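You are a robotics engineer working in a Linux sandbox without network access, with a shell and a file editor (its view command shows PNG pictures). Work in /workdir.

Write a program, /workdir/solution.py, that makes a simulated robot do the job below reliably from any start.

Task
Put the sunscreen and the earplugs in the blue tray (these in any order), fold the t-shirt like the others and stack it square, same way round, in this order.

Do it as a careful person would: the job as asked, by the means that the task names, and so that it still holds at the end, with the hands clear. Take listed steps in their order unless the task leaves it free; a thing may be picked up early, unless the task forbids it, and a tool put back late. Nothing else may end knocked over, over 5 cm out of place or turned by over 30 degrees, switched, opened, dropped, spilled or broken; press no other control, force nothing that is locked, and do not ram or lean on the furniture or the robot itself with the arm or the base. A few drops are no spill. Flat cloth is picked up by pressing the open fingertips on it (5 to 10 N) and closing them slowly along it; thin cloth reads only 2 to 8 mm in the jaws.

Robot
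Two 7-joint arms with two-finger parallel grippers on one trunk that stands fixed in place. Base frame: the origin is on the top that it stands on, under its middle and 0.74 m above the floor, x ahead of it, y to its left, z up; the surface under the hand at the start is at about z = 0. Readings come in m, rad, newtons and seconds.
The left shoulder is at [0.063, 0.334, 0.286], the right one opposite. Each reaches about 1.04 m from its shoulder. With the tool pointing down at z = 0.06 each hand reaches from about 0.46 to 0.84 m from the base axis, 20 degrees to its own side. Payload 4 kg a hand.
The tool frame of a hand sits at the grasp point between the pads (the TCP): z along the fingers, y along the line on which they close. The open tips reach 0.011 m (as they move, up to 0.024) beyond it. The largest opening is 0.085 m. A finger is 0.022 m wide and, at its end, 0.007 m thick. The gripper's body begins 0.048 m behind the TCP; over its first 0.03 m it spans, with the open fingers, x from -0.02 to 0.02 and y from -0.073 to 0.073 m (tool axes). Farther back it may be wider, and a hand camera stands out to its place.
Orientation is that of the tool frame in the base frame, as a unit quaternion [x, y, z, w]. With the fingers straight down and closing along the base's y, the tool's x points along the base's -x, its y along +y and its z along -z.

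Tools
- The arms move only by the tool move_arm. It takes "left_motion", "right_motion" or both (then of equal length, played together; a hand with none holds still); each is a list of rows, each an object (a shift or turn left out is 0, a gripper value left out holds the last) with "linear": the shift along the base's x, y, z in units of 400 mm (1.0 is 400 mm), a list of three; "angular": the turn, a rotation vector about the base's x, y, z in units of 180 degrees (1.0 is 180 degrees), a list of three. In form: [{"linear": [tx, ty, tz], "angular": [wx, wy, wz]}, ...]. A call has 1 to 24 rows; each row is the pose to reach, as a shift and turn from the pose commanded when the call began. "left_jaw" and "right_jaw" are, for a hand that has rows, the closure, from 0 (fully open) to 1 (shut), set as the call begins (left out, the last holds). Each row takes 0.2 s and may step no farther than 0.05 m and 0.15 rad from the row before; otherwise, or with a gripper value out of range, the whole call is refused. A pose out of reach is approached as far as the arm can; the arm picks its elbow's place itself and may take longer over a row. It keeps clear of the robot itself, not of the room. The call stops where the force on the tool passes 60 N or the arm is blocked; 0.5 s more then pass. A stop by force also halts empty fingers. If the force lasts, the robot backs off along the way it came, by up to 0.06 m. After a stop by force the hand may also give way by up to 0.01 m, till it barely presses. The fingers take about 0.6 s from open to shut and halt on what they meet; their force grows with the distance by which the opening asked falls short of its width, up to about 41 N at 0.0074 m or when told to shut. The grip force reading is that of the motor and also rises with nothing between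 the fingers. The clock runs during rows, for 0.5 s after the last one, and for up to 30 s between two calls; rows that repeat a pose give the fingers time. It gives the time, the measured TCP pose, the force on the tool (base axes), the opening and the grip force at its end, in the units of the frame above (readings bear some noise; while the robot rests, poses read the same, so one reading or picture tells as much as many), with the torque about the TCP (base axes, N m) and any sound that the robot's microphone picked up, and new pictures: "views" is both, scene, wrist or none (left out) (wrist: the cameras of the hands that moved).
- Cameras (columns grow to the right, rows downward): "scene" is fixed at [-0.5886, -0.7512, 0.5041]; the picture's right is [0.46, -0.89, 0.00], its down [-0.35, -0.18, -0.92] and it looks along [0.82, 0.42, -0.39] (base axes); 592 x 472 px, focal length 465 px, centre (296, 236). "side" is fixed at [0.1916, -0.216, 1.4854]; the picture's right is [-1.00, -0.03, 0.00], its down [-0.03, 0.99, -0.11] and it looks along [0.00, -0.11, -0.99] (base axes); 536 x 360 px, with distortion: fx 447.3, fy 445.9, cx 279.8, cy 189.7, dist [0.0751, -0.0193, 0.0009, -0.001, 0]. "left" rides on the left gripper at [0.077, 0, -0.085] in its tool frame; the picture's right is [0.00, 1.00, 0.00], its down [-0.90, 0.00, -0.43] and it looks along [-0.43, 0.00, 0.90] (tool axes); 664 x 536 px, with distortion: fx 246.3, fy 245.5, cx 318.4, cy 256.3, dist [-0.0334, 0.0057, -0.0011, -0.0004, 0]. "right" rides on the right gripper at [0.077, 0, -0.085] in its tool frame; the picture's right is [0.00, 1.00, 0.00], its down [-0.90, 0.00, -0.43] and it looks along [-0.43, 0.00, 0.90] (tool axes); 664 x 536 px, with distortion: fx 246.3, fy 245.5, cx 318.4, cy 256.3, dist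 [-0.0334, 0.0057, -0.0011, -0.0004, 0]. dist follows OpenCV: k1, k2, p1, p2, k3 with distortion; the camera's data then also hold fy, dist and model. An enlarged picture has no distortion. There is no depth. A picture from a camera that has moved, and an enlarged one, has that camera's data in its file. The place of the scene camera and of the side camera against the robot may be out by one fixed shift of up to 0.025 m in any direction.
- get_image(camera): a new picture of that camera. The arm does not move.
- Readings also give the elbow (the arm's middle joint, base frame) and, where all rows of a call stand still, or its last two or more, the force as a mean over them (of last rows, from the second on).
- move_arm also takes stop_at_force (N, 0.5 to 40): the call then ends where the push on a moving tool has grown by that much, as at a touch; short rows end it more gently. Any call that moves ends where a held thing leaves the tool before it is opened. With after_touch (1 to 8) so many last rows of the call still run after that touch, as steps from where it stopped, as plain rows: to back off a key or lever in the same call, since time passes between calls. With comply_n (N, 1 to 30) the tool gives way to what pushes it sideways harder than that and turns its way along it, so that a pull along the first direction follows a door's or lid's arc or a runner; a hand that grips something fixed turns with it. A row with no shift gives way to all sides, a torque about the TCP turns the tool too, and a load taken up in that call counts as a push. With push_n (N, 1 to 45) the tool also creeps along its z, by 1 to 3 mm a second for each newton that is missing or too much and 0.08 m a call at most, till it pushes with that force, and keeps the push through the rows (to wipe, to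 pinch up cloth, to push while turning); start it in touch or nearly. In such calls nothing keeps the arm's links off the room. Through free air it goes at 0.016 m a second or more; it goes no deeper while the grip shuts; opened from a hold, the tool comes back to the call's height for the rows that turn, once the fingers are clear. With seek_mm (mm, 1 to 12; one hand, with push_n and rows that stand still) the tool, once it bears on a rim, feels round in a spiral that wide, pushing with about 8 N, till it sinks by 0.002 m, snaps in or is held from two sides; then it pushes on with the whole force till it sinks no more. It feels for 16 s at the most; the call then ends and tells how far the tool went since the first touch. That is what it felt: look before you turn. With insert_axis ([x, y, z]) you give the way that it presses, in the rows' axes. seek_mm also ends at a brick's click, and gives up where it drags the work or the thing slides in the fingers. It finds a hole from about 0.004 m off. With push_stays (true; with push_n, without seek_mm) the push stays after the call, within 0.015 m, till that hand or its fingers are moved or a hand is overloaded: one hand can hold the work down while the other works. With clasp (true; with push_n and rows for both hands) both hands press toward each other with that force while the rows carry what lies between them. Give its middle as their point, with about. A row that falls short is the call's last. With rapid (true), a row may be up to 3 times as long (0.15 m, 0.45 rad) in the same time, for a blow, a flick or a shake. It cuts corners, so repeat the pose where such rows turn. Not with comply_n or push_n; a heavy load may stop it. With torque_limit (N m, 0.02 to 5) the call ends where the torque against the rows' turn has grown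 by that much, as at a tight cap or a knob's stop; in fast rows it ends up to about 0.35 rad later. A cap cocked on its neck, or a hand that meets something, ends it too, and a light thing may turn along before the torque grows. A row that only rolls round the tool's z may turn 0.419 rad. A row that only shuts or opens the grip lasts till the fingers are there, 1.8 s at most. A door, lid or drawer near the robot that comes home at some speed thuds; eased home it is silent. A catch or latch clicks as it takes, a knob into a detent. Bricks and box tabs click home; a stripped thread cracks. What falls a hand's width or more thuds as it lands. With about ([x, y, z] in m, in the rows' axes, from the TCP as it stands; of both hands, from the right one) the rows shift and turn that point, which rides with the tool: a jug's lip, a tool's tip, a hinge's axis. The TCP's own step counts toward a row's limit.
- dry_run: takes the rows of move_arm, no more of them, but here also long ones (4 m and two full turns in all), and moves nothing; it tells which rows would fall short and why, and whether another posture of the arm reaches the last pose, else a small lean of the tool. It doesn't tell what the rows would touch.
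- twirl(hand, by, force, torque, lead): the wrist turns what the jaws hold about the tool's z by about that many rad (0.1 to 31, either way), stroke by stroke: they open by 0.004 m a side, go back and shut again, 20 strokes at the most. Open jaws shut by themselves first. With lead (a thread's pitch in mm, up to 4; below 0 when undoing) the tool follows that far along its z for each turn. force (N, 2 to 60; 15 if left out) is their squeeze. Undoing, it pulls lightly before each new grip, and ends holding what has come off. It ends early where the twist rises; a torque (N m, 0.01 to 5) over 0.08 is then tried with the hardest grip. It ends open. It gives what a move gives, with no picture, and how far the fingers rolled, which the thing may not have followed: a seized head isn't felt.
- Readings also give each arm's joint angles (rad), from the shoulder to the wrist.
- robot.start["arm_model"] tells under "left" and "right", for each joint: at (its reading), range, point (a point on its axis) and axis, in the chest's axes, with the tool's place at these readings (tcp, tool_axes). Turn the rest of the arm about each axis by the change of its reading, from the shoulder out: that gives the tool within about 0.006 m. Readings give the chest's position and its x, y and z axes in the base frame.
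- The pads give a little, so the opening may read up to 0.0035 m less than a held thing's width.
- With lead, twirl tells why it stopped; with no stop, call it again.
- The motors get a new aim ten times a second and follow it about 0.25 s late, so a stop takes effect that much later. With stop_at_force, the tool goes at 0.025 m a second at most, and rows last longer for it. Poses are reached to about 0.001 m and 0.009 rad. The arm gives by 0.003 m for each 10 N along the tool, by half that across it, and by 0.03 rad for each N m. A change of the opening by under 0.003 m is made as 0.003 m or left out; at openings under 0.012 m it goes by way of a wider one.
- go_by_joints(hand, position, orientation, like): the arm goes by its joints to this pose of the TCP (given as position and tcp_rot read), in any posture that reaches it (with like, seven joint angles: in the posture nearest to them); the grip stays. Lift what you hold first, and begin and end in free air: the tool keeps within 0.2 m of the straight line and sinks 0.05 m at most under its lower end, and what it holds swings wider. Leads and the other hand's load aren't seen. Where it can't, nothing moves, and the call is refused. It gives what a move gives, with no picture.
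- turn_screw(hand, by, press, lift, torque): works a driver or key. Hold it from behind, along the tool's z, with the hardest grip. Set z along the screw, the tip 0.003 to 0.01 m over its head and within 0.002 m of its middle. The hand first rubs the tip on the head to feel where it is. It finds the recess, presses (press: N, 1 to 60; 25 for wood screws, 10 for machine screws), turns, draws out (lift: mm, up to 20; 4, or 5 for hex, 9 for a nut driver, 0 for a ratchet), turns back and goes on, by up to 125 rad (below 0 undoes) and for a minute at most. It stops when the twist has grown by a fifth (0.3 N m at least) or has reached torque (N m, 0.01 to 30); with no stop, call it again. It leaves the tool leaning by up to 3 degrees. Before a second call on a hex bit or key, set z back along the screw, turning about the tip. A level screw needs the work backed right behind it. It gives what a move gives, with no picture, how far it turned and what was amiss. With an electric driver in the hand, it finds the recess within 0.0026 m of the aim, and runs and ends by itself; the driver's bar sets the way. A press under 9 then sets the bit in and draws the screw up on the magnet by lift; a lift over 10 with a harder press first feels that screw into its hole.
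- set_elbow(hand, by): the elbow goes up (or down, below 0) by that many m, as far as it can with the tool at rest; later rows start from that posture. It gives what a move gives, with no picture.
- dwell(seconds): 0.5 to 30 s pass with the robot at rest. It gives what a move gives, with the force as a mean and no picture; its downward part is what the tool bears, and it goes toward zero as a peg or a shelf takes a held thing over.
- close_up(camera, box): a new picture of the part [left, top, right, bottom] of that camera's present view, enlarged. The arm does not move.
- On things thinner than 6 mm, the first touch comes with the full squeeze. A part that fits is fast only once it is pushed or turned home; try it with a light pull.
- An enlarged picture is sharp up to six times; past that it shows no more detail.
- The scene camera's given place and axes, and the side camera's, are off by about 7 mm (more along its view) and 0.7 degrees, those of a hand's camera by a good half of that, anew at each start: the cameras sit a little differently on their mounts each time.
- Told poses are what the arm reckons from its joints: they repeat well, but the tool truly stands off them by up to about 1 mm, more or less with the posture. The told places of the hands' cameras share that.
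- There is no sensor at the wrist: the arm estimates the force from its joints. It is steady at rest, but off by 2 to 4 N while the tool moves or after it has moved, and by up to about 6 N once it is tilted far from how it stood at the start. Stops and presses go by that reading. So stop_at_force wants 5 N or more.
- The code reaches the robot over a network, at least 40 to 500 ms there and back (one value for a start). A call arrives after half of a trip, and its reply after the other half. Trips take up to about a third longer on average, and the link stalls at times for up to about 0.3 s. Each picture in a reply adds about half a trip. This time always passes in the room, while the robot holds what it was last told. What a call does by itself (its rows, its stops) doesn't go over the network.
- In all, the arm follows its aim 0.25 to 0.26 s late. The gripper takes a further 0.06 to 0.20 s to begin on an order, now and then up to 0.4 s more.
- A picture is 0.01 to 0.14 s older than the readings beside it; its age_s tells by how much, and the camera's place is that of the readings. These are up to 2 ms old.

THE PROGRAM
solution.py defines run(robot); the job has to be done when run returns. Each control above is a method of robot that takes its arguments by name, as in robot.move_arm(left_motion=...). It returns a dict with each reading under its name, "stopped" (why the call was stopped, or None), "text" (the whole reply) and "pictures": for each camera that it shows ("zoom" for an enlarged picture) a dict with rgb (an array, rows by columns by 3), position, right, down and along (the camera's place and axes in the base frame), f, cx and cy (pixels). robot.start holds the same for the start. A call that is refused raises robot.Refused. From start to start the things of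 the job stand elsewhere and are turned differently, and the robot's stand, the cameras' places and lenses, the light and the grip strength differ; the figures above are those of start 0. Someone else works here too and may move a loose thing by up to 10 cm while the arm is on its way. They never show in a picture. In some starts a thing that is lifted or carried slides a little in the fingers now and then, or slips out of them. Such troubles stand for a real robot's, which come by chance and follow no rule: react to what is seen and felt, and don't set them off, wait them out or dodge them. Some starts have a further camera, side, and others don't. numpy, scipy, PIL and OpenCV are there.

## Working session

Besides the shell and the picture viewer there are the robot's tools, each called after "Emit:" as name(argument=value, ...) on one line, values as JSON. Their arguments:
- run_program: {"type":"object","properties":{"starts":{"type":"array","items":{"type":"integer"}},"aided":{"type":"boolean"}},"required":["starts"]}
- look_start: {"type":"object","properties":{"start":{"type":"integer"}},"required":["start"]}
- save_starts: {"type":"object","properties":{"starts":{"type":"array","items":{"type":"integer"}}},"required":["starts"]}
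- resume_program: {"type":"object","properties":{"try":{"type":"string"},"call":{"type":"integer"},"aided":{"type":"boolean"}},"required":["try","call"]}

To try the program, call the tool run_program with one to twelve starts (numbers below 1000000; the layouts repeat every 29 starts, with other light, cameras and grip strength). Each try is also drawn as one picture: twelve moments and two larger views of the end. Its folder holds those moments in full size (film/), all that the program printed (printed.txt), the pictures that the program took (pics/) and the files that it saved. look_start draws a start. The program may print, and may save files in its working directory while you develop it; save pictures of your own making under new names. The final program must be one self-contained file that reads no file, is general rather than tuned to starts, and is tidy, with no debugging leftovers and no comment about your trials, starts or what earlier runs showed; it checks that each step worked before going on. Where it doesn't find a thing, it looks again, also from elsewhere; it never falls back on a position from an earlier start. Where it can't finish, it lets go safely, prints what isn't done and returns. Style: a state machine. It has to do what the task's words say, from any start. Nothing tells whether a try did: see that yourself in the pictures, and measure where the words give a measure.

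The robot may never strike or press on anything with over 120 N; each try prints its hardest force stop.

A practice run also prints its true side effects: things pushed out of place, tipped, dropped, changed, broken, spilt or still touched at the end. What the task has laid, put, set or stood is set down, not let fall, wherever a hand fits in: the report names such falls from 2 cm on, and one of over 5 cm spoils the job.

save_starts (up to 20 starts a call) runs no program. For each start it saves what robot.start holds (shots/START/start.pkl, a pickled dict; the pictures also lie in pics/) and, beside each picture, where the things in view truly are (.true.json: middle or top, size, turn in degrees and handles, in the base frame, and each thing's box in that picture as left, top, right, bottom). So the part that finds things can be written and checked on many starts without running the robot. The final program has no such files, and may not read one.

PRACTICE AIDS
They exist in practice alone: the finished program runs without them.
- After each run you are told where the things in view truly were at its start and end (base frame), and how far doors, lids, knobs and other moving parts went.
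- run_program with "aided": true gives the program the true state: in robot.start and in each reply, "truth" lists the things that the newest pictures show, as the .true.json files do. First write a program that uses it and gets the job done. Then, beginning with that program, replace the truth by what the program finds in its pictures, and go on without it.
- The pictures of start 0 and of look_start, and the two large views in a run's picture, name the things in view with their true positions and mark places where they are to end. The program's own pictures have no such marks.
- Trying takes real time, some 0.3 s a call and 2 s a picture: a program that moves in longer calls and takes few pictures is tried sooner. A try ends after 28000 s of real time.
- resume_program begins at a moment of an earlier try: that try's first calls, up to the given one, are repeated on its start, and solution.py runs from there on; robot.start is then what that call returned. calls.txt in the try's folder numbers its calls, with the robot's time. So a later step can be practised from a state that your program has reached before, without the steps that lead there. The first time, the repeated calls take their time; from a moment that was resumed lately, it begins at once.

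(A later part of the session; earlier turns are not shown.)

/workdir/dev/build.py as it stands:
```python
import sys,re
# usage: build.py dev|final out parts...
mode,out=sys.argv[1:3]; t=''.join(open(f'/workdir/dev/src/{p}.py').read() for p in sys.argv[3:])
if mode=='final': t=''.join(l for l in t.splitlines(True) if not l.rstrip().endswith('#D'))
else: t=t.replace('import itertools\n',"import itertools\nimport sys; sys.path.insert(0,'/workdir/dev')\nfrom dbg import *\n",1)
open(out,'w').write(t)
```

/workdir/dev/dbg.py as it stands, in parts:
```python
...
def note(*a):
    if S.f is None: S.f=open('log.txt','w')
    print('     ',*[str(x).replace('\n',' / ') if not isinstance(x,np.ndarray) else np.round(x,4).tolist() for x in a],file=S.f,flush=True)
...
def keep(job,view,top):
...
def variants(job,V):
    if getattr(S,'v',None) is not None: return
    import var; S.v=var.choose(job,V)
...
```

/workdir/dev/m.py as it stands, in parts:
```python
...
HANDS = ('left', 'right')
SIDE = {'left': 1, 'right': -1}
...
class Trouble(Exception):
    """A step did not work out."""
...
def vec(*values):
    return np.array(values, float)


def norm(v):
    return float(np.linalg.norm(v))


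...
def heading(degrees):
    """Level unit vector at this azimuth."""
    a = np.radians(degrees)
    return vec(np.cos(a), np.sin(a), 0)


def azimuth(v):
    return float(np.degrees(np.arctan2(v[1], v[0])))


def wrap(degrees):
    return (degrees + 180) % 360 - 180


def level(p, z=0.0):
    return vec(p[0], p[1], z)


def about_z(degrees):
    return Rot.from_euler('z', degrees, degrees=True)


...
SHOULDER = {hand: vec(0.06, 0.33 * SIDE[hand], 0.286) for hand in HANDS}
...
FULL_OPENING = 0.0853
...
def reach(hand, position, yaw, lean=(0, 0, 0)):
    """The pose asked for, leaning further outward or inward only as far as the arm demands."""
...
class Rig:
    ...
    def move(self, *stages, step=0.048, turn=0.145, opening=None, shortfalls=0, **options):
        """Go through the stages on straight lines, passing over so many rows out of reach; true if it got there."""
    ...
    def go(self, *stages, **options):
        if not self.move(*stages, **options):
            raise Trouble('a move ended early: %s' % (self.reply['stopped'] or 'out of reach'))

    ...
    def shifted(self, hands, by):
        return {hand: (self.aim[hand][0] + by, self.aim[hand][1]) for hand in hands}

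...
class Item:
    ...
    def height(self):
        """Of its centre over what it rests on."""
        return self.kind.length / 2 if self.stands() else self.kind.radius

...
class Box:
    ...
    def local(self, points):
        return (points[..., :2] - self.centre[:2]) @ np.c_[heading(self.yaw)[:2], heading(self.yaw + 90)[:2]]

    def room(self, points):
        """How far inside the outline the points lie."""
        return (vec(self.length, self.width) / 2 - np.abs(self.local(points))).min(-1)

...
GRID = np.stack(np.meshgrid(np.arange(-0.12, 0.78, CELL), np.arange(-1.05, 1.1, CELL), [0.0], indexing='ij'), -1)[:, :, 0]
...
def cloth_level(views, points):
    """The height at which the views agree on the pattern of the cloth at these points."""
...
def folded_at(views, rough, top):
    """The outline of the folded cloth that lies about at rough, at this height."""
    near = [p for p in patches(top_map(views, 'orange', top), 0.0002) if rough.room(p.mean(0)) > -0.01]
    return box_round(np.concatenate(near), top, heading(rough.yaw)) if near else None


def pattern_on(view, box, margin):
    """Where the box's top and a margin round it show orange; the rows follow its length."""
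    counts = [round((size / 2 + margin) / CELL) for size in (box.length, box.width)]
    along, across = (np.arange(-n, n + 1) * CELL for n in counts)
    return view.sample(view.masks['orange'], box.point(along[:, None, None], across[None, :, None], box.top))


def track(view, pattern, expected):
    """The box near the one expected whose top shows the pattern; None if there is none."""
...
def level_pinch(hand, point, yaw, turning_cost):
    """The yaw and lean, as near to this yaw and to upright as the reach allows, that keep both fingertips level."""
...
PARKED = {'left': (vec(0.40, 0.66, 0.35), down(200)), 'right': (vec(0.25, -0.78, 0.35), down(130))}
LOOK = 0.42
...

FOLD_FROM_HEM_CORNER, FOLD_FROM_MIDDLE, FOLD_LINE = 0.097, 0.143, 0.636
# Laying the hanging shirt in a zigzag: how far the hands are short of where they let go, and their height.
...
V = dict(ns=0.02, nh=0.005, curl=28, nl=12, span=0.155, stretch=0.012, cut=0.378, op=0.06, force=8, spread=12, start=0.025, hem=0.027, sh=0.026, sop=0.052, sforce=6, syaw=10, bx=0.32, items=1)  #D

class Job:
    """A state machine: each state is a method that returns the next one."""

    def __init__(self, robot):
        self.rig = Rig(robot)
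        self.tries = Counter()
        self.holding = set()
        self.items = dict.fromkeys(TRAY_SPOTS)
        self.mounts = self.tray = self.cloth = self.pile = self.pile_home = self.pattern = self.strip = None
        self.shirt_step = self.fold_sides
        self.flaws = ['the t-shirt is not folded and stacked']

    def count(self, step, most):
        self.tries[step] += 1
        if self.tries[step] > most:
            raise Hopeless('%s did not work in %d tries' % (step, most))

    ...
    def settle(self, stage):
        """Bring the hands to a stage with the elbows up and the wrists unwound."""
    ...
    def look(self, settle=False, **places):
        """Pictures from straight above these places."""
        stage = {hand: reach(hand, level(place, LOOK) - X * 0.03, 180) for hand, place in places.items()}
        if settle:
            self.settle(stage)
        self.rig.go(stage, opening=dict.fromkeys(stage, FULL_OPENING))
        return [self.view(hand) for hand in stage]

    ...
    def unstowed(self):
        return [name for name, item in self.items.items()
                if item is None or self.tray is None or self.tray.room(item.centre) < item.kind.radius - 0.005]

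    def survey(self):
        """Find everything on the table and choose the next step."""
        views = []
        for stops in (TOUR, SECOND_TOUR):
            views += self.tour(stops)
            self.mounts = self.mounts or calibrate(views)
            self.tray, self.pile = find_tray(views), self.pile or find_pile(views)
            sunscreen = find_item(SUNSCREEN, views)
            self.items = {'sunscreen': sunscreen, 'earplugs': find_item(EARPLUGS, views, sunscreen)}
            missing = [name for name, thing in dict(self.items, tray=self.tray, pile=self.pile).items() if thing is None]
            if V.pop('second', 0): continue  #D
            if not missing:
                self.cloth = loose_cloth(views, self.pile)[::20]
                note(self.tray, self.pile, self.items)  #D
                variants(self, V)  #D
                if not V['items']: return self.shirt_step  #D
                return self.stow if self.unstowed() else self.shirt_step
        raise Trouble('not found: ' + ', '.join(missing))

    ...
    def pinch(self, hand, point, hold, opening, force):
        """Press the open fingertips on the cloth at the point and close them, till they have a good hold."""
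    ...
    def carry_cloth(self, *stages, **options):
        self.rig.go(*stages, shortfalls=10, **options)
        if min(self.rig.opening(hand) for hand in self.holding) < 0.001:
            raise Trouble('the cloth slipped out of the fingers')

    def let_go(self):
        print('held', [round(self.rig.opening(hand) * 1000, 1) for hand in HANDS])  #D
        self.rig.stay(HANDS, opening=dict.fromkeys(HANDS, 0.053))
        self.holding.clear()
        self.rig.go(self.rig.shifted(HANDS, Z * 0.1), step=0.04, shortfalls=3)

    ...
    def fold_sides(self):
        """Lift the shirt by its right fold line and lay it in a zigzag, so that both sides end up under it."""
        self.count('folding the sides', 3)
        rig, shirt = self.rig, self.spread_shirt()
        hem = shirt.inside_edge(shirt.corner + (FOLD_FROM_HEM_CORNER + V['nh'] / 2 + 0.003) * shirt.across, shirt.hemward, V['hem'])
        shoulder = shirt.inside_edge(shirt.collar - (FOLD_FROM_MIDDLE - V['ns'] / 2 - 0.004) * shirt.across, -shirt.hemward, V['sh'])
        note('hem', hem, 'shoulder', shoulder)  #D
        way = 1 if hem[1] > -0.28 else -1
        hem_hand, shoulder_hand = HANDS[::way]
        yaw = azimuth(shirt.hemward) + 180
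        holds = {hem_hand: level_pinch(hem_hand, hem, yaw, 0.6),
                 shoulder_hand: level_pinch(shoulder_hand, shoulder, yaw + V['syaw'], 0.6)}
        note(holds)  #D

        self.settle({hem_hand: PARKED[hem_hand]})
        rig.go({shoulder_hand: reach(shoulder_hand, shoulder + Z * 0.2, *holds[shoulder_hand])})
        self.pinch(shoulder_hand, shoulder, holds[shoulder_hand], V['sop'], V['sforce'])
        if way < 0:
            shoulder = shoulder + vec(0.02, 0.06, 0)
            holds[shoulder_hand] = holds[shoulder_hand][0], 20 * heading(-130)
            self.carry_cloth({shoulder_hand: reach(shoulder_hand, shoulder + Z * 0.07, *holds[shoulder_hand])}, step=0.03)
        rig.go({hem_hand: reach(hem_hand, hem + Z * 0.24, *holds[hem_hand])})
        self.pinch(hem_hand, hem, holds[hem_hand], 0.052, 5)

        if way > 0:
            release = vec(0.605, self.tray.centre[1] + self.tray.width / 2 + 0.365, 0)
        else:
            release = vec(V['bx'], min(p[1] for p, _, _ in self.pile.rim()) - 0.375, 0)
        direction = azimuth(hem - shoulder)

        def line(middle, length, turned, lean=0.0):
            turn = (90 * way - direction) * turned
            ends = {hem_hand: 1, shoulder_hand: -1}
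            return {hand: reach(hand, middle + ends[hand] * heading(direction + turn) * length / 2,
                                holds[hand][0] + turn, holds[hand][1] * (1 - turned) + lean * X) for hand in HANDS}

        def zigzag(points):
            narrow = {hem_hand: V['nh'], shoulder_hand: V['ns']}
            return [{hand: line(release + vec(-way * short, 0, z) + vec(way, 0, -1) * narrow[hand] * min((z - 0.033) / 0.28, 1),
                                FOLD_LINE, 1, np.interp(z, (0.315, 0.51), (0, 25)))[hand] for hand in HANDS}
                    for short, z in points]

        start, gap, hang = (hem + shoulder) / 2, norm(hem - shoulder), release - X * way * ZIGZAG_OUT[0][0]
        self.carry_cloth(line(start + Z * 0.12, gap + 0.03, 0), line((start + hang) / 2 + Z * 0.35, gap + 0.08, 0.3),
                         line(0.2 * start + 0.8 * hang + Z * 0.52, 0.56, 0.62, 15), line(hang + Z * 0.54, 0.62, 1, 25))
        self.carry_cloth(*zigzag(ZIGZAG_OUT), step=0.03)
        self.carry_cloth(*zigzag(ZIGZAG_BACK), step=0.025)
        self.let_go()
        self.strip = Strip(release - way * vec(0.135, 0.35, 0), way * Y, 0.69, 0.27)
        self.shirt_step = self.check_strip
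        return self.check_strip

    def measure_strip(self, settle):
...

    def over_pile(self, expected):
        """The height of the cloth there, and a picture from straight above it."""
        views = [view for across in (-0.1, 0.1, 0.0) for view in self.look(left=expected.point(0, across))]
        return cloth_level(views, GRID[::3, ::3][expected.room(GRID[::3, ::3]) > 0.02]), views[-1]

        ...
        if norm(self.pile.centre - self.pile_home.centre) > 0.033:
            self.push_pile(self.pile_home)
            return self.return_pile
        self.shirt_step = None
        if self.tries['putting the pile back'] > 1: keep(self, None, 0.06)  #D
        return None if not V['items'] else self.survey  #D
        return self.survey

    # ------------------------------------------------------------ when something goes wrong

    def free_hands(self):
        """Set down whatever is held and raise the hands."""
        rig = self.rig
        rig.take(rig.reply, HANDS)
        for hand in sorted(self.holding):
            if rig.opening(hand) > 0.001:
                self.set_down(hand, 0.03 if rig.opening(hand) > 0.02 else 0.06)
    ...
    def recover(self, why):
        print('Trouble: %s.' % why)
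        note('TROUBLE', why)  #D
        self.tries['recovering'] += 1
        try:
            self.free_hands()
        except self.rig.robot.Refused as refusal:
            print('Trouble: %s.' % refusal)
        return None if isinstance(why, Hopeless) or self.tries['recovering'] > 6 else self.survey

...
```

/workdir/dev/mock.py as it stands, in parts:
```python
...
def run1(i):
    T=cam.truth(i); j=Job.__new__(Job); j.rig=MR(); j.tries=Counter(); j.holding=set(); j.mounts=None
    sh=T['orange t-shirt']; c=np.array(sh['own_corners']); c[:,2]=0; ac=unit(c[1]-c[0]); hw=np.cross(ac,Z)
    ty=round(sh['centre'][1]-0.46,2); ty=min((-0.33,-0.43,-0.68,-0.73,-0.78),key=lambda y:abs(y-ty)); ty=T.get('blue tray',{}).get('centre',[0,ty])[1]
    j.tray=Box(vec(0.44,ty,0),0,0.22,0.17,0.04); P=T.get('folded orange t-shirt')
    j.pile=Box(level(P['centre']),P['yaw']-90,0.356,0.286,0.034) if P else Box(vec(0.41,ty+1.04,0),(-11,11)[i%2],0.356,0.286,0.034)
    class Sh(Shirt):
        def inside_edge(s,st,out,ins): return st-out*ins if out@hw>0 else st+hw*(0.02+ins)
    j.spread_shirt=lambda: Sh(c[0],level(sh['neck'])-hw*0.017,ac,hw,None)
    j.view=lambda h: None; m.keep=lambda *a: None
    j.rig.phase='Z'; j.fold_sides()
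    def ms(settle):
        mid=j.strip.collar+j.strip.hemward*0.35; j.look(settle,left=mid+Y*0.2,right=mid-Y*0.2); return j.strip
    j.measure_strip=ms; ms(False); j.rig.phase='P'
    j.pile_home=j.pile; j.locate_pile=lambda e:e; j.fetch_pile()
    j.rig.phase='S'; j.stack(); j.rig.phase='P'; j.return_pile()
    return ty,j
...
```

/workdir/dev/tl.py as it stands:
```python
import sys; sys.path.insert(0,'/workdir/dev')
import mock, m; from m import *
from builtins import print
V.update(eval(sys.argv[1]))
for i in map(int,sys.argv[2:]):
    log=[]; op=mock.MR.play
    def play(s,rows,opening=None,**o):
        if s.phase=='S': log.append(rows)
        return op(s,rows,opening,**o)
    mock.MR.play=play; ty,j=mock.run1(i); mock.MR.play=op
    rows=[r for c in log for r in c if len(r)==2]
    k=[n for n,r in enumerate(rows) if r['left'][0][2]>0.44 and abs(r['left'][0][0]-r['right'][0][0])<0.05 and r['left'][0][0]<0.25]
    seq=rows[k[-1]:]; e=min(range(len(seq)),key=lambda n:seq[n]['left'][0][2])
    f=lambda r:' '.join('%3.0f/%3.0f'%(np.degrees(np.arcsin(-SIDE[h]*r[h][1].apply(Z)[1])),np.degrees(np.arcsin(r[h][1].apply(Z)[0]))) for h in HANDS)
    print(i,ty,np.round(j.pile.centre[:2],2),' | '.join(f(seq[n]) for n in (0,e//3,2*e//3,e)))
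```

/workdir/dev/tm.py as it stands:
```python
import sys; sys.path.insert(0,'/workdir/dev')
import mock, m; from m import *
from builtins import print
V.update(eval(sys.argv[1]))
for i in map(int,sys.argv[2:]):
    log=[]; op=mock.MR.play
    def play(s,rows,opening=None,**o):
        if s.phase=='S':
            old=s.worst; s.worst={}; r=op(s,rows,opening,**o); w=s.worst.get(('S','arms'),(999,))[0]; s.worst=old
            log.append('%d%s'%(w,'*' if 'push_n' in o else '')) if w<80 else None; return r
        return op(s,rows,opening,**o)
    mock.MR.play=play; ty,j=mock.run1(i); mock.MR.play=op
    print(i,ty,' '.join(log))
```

```bash
cd /workdir/dev && cp -r src src_019 && python - <<'E'
p='src/d_job.py'; s=open(p).read()
def rep(a,b,n=1):
    global s
    assert s.count(a)==n,(a,s.count(a)); s=s.replace(a,b)
def between(a,b,new):
    global s
    i=s.index(a); j=s.index(b,i); s=s[:i]+new+s[j:]
between("FOLD_FROM_HEM_CORNER, FOLD","\n\nclass Job","""# The shirt's right fold line: how far from the hem's corner, how far from the middle, how long between the hands.
FOLD_FROM_HEM_CORNER, FOLD_FROM_MIDDLE, FOLD_LINE = 0.106, 0.133, 0.636
# Laying the hanging shirt in a zigzag: how far the hands are short of where they let go, and their height.
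ZIGZAG_OUT = ((0.043, 0.518), (0.043, 0.518), (0.043, 0.498), (0.163, 0.388), (0.288, 0.303))
ZIGZAG_BACK = ((0.206, 0.241), (0.091, 0.126), (0.0, 0.033))
# The cross fold: how far from the collar, how far apart the hands take it, and how much they stretch it.
CROSS_FOLD, SPAN, STRETCH = 0.381, 0.175, 0.014
# Pinches that are tilted inward by this many degrees keep the hanging sides from unrolling.
CURL = 18
# The largest y of the pile at which both hands reach over it.
BOTH_HANDS_REACH = 0.51
NEAT = 0.025
DEV = dict(items=1)  #D
""")
rep("            if V.pop('second', 0): continue  #D\n","")
rep("variants(self, V)  #D","variants(self, globals())  #D")
rep("if not V['items']: return self.shirt_step  #D","if not DEV['items']: return self.shirt_step  #D")
rep("shirt.corner + (FOLD_FROM_HEM_CORNER + V['nh'] / 2 + 0.003) * shirt.across, shirt.hemward, V['hem'])","shirt.corner + FOLD_FROM_HEM_CORNER * shirt.across, shirt.hemward, 0.027)")
rep("shirt.collar - (FOLD_FROM_MIDDLE - V['ns'] / 2 - 0.004) * shirt.across, -shirt.hemward, V['sh'])","shirt.collar - FOLD_FROM_MIDDLE * shirt.across, -shirt.hemward, 0.026)")
rep("yaw + V['syaw']","yaw + 10"); rep("V['sop'], V['sforce']","0.052, 6"); rep("vec(V['bx'],","vec(0.32,")
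between("            narrow = {hem_hand","\n        start, gap, hang","""            return [line(release + vec(-way * short, 0, z), FOLD_LINE, 1, np.interp(z, (0.3, 0.5), (0, 25)))
                    for short, z in points]
""")
between("    def over_pile(self","    # ------------------------------------------------------------ when something",'''    def over_pile(self):
        """The height of the cloth on the pile, and a picture from straight above it."""
        views = [view for across in (-0.1, 0.1, 0.0) for view in self.look(left=self.pile.point(0, across))]
        return cloth_level(views, GRID[::3, ::3][self.pile.room(GRID[::3, ::3]) > 0.02]), views[-1]

    def locate_pile(self):
        for shift in (0.0, 0.1, -0.1):
            guess = replace(self.pile, centre=self.pile.point(0, shift))
            found = track(self.look(left=guess.centre)[0], self.pattern, guess)
            if found:
                note('located', np.round(found.centre - self.pile.centre, 3), round(found.yaw - self.pile.yaw, 1))  #D
                return found
        raise Trouble('the pile is not where it should be')

    def pile_astray(self):
        return self.pile_home is not None and norm(self.pile.centre - self.pile_home.centre) > 0.03

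    def push_pile(self, centre, yaw):
        """Slide the pile there with the left hand's two open fingers against its side."""
        rig, pile = self.rig, self.pile
        shift, turn = level(centre - pile.centre), wrap(yaw - pile.yaw)
        along, across = about_z(-pile.yaw - turn / 2).apply(shift)[:2]
        side = -np.sign(across)
        contact = side * pile.width / 2 * np.clip(along / across, -0.6, 0.6)

        def stage(k, back, z):
            moved = replace(pile, centre=pile.centre + shift * k, yaw=pile.yaw + turn * k)
            at = moved.point(contact, side * (pile.width / 2 + 0.0065 + back), z)
            return {'left': reach('left', at, moved.yaw + 180 + 90 * side, -side * 22 * heading(moved.yaw + 90))}

        rig.go(stage(0, 0.06, 0.25), stage(0, 0.04, 0.06), opening={'left': FULL_OPENING})
        rig.go(stage(0, 0.03, 0.0215), stop_at_force=15)
        rig.go(*[stage(k, 0, 0.0215) for k in (0, 0.5, 1)], step=0.012)
        self.pile = replace(pile, centre=centre, yaw=yaw)
        rig.go(stage(1, 0.035, 0.025), stage(1, 0.07, 0.2))

    def fetch_pile(self):
        """Measure the pile, and slide it nearer if the right hand can't reach it."""
        self.count('reaching the pile', 6)
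        if self.pile_home is None:
            top, view = self.over_pile()
            self.pile = self.pile_home = folded_at([view], self.pile, top) or self.pile
            self.pattern = pattern_on(view, self.pile, 0.012)
            note('pile', self.pile)  #D
        else:
            self.pile = self.locate_pile()
        if self.pile.centre[1] < BOTH_HANDS_REACH + 0.025:
            return self.stack
        self.push_pile(vec(np.clip(self.pile.centre[0], 0.40, 0.43), BOTH_HANDS_REACH, 0), 0.0)
        return self.fetch_pile

    def stack(self):
        """Lift the strip by its middle, so that it hangs double, and lay it on the pile collar first."""
        self.count('stacking', 3)
        rig, pile, strip = self.rig, self.pile, self.measure_strip(True)
        # Sliding the pile may rumple the hem, so the earlier measure is the better one unless the strip has moved.
        if norm(strip.collar - self.strip.collar) < 0.02 and strip.hemward @ self.strip.hemward > 0.998:
            strip = self.strip
        middle = strip.collar + strip.hemward * CROSS_FOLD
        far, near = HANDS[::-1] if strip.hemward[1] > 0 else HANDS
        outward = SIDE[far] * np.cross(Z, strip.hemward)
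        yaw, turn = azimuth(outward) + 180, wrap(pile.yaw - azimuth(strip.hemward))
        points = {far: middle + outward * SPAN / 2, near: middle - outward * SPAN / 2}
        holds = {far: level_pinch(far, points[far], yaw, 2.0), near: (yaw, 0 * outward)}
        note('middle', middle, yaw, holds[far], turn)  #D

        def line(centre, turned):
            stage = {}
            for hand, side in ((far, 1), (near, -1)):
                (first_yaw, first_lean), way = holds[hand], side * about_z(turn * turned).apply(outward)
                point = centre + way * (SPAN + STRETCH) / 2
                now = max(first_yaw + (yaw + turn - first_yaw) * turned, azimuth(point - SHOULDER[hand]) + 25)
                inward = np.interp(turned, (0, 1), (12, CURL - side * first_lean @ outward))
                stage[hand] = reach(hand, point, now, -inward * way)
            return stage

        self.settle({near: PARKED[near]})
        rig.go({far: reach(far, points[far] + Z * 0.2, *holds[far])})
        self.pinch(far, points[far], holds[far], 0.06, 8)
        self.carry_cloth({far: reach(far, points[far] + Z * 0.04, holds[far][0], -12 * outward)}, turn=0.1)
        rig.go({near: line(middle + Z * 0.24 - outward * 0.07, 0)[near]})
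        self.pinch(near, points[near], holds[near], 0.06, 8)

        # The farther the right hand reaches, the more it leans, which throws the cloth to the left.
        aside = np.interp(pile.centre[1], (0.35, BOTH_HANDS_REACH), (0, -0.006))
        end, ahead = pile.point(pile.length / 2 - 0.012, aside, pile.top), heading(pile.yaw)
        start, high = end - ahead * (CROSS_FOLD - 0.003), pile.top + 0.425
        self.carry_cloth(line(middle + Z * 0.15, 0), line(middle + Z * high, 0), step=0.04)
        self.carry_cloth(*[line(level(middle + (start - middle) * k, high), turned)
                           for k, turned in ((0.3, 0.4), (0.65, 0.8), (1, 1))], step=0.03, turn=0.1)
        self.carry_cloth(line(start + Z * 0.40, 1), line(start + Z * 0.385, 1),
                         *[line(end - ahead * short + Z * z, 1) for short, z in ((0.19, 0.2), (0.06, 0.08), (0, 0.041))],
                         step=0.03)
        self.shirt_step = self.check_stack
        self.let_go()
        rig.move({**rig.shifted(['left'], vec(-0.05, 0.1, 0.1)), **rig.shifted(['right'], vec(-0.08, -0.15, 0.1))})
        return self.check_stack

    def check_stack(self):
        """Compare the new top of the pile with the old one."""
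        pile = self.pile
        self.settle({'right': reach('right', vec(0.45, -0.35, LOOK), 180), 'left': reach('left', level(pile.centre, LOOK), 180)})
        top, view = self.over_pile()
        shirt, outline = track(view, self.pattern, replace(pile, top=top)), folded_at([view], pile, (top + pile.top) / 2)
        keep(self, view, top)  #D
        print('stack', shirt and (np.round(pile.local(shirt.centre), 3), round(shirt.yaw - pile.yaw, 1)), outline and np.round([*pile.local(outline.centre), outline.length, outline.width, top], 3))  #D
        if top < pile.top + 0.01 or shirt is None or outline is None:
            self.flaw = 'the t-shirt does not lie on the pile like the others'
        elif (max(*np.abs(pile.local(shirt.centre)), outline.length - pile.length, outline.width - pile.width) > NEAT
              or abs(shirt.yaw - pile.yaw) > 7):
            self.flaw = 'the t-shirt is not square with the pile'
        else:
            self.flaw = None
        self.pile = replace(pile, top=top)
        self.pattern = pattern_on(view, self.pile, 0.012)
        self.shirt_step = self.return_pile
        return self.return_pile

    def return_pile(self):
        self.count('putting the pile back', 6)
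        self.pile = self.locate_pile()
        if self.pile_astray():
            self.push_pile(self.pile_home.centre, self.pile_home.yaw)
            return self.return_pile
        self.shirt_step = None
        if self.tries['putting the pile back'] > 1: keep(self, None, 0.06)  #D
        return None if not DEV['items'] else self.survey  #D
        return self.survey

''')
rep("self.flaws = ['the t-shirt is not folded and stacked']","self.flaw = 'the t-shirt is not folded and stacked'")
between("        return None if isinstance(why, Hopeless)","\n\ndef run","""        if self.tries['recovering'] > 8:
            return None
        if not isinstance(why, Hopeless):
            return self.survey
        if self.pile_astray() and self.shirt_step != self.return_pile:
            self.shirt_step = self.return_pile
            return self.survey
        return None

    def report(self):
        undone = ['%s not in the tray' % name for name in self.unstowed()]
        undone += [self.flaw] if self.flaw else []
        undone += ['the pile is not back in its place'] if self.pile_astray() else []
        print('Not done: %s.' % '; '.join(undone) if undone else 'Done.')
""")
open(p,'w').write(s)
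m=open('mock.py').read()
m=m.replace("j.pile_home=j.pile; j.locate_pile=lambda e:e; j.fetch_pile()","j.pile_home=j.pile; j.locate_pile=lambda: j.look(left=j.pile.centre) and j.pile; j.fetch_pile()").replace("V.update(eval","m.__dict__.update(eval")
open('mock.py','w').write(m)
for f in ('tl.py','tm.py'):
    t=open(f).read().replace("V.update(eval","m.__dict__.update(eval"); open(f,'w').write(t)
E
grep -n "V\[" src/*.py; python build.py dev m.py a_base b_see c_plan d_job; python mock.py "{}" ; python tm.py "{}" 0 8 25 6 10; python tl.py "{}" 0 8 25 6 10
```

```text
src/d_job.py:99:                if not DEV['items']: return self.shirt_step  #D
src/d_job.py:399:        return None if not DEV['items'] else self.survey  #D
0 -0.73 182/0 212/20 180/12 | S:lq6=6@32 S:arms=22@28
1 -0.33 185/0 195/0 180/0 | P:arms=-32@42 S:lq6=7@35 S:arms=17@36 S:reach r=-1@35 S:reach l=-1@39
2 -0.43 183/8 193/0 180/0 | P:arms=-52@42 S:lq6=7@35 S:arms=17@36 S:reach r=-1@35 S:reach l=-1@39
3 -0.33 185/0 195/0 180/0 | P:arms=-32@42 S:lq6=7@35 S:arms=17@36 S:reach r=-1@35 S:reach l=-1@39
4 -0.33 182/0 192/0 180/0 | P:arms=-52@42 S:lq6=7@35 S:arms=17@36 S:reach r=-1@35 S:reach l=-1@39
5 -0.33 187/0 197/0 180/0 | P:arms=-32@42 S:lq6=7@35 S:arms=17@36 S:reach r=-1@35 S:reach l=-1@39
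6 -0.43 183/10 193/0 180/0 | P:arms=-52@42 S:lq6=7@35 S:arms=17@36 S:reach r=-1@35 S:reach l=-1@39
7 -0.68 185/0 195/20 180/4 | S:lq6=7@33 S:arms=25@28 S:reach r=-1@36
8 -0.68 185/0 195/20 180/6 | S:lq6=7@33 S:arms=24@28
9 -0.73 185/0 223/20 180/10 | S:lq6=7@33 S:arms=23@28
10 -0.33 183/0 193/0 180/0 | P:arms=-52@42 S:lq6=7@35 S:arms=17@36 S:reach r=-1@35 S:reach l=-1@39
11 -0.73 185/0 191/20 180/6 | S:lq6=8@33 S:arms=23@28 S:reach r=-1@36
12 -0.33 184/0 194/0 180/0 | P:arms=-52@42 S:lq6=7@35 S:arms=17@36 S:reach r=-1@35 S:reach l=-1@39
13 -0.33 184/0 194/0 180/0 | P:arms=-32@42 S:lq6=7@35 S:arms=17@36 S:reach r=-1@35 S:reach l=-1@39
14 -0.33 182/0 192/0 180/0 | P:arms=-52@42 S:lq6=7@35 S:arms=17@36 S:reach r=-1@35 S:reach l=-1@39
15 -0.33 183/0 193/0 180/0 | P:arms=-32@42 S:lq6=7@35 S:arms=17@36 S:reach r=-1@35 S:reach l=-1@39
16 -0.73 183/0 213/20 180/16 | S:lq6=7@33 S:arms=21@28
17 -0.73 182/0 192/20 180/10 | S:lq6=7@32 S:arms=23@28 S:reach r=-1@36
18 -0.33 184/0 194/0 180/0 | P:arms=-52@42 S:lq6=7@35 S:arms=17@36 S:reach r=-1@35 S:reach l=-1@39
19 -0.43 185/4 195/0 180/0 | P:lq6=7@18 P:arms=-32@42 S:lq6=7@35 S:arms=17@36 S:reach r=-1@35 S:reach l=-1@39
20 -0.33 187/0 197/0 180/0 | P:arms=-52@42 S:lq6=7@35 S:arms=17@36 S:reach r=-1@35 S:reach l=-1@39
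21 -0.33 183/0 193/0 180/0 | P:arms=-32@42 S:lq6=7@35 S:arms=17@36 S:reach r=-1@35 S:reach l=-1@39
22 -0.33 186/0 196/0 180/0 | P:arms=-52@42 S:lq6=7@35 S:arms=17@36 S:reach r=-1@35 S:reach l=-1@39
23 -0.33 183/0 193/0 180/0 | P:arms=-32@42 S:lq6=7@35 S:arms=17@36 S:reach r=-1@35 S:reach l=-1@39
24 -0.33 184/0 194/0 180/0 | P:arms=-52@42 S:lq6=7@35 S:arms=17@36 S:reach r=-1@35 S:reach l=-1@39
25 -0.78 185/0 223/20 180/32 | Z:lq6=7@17 S:lq6=-2@33 S:rq4=8@31 S:arms=18@28
26 -0.68 185/0 195/20 180/6 | S:lq6=7@33 S:arms=24@28
27 -0.33 186/0 196/0 180/0 | P:arms=-32@42 S:lq6=7@35 S:arms=17@36 S:reach r=-1@35 S:reach l=-1@39
28 -0.33 182/0 192/0 180/0 | P:arms=-52@42 S:lq6=7@35 S:arms=17@36 S:reach r=-1@35 S:reach l=-1@39
0 -0.73 28 22 22* 22* 33 49 74
8 -0.68 31 24 24* 24* 36 48 33 27
25 -0.78 27 17 17* 17* 29 47 31 31 31 31
6 -0.43 77 38 38 38* 38* 40 23 17
10 -0.33 38 30 30* 30* 39 23 17
0 -0.73 [0.36 0.31]   4/  3  18/ -1 |   6/  0  18/ -1 |   6/  0  18/ -1 |   6/  0  18/ -1
8 -0.68 [0.41 0.36]  11/ -2  19/  4 |  12/ -2  18/  3 |  12/ -2  18/  3 |  12/ -2  18/  3
25 -0.78 [0.34 0.24] -14/ -0  18/ -1 | -14/ -0  18/ -1 | -14/ -0  18/ -1 | -14/ -0  18/ -1
6 -0.43 [0.41 0.61]  12/  3  34/  3 |  18/  0  28/  3 |  18/  0  27/  5 |  18/  0  35/ 11
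10 -0.33 [0.41 0.71]  12/  3  34/  3 |  18/  0  28/  3 |  18/  0  27/  5 |  18/  0  35/ 11
```

```bash
cd /workdir/dev && sed -i "s/j.rig.phase='P'; j.return_pile()/j.rig.phase='P'; j.settle({'right': reach('right', vec(0.45, -0.35, LOOK), 180)}); j.return_pile()/" mock.py && python mock.py "{}" 1 2 25 && cat > var.py <<'E'
def choose(job,G):
    return 0
E
python build.py dev ../solution.py a_base b_see c_plan d_job; python -m pyflakes ../solution.py 2>/dev/null | grep -v "may be undefined\|unable to detect"
```

```text
1 -0.33 185/0 195/0 180/0 | S:lq6=7@35 S:arms=17@36 S:reach r=-1@35 S:reach l=-1@39
2 -0.43 183/8 193/0 180/0 | S:lq6=7@35 S:arms=17@36 S:reach r=-1@35 S:reach l=-1@39
25 -0.78 185/0 223/20 180/32 | Z:lq6=7@17 S:lq6=-2@33 S:rq4=8@31 S:arms=18@28
```

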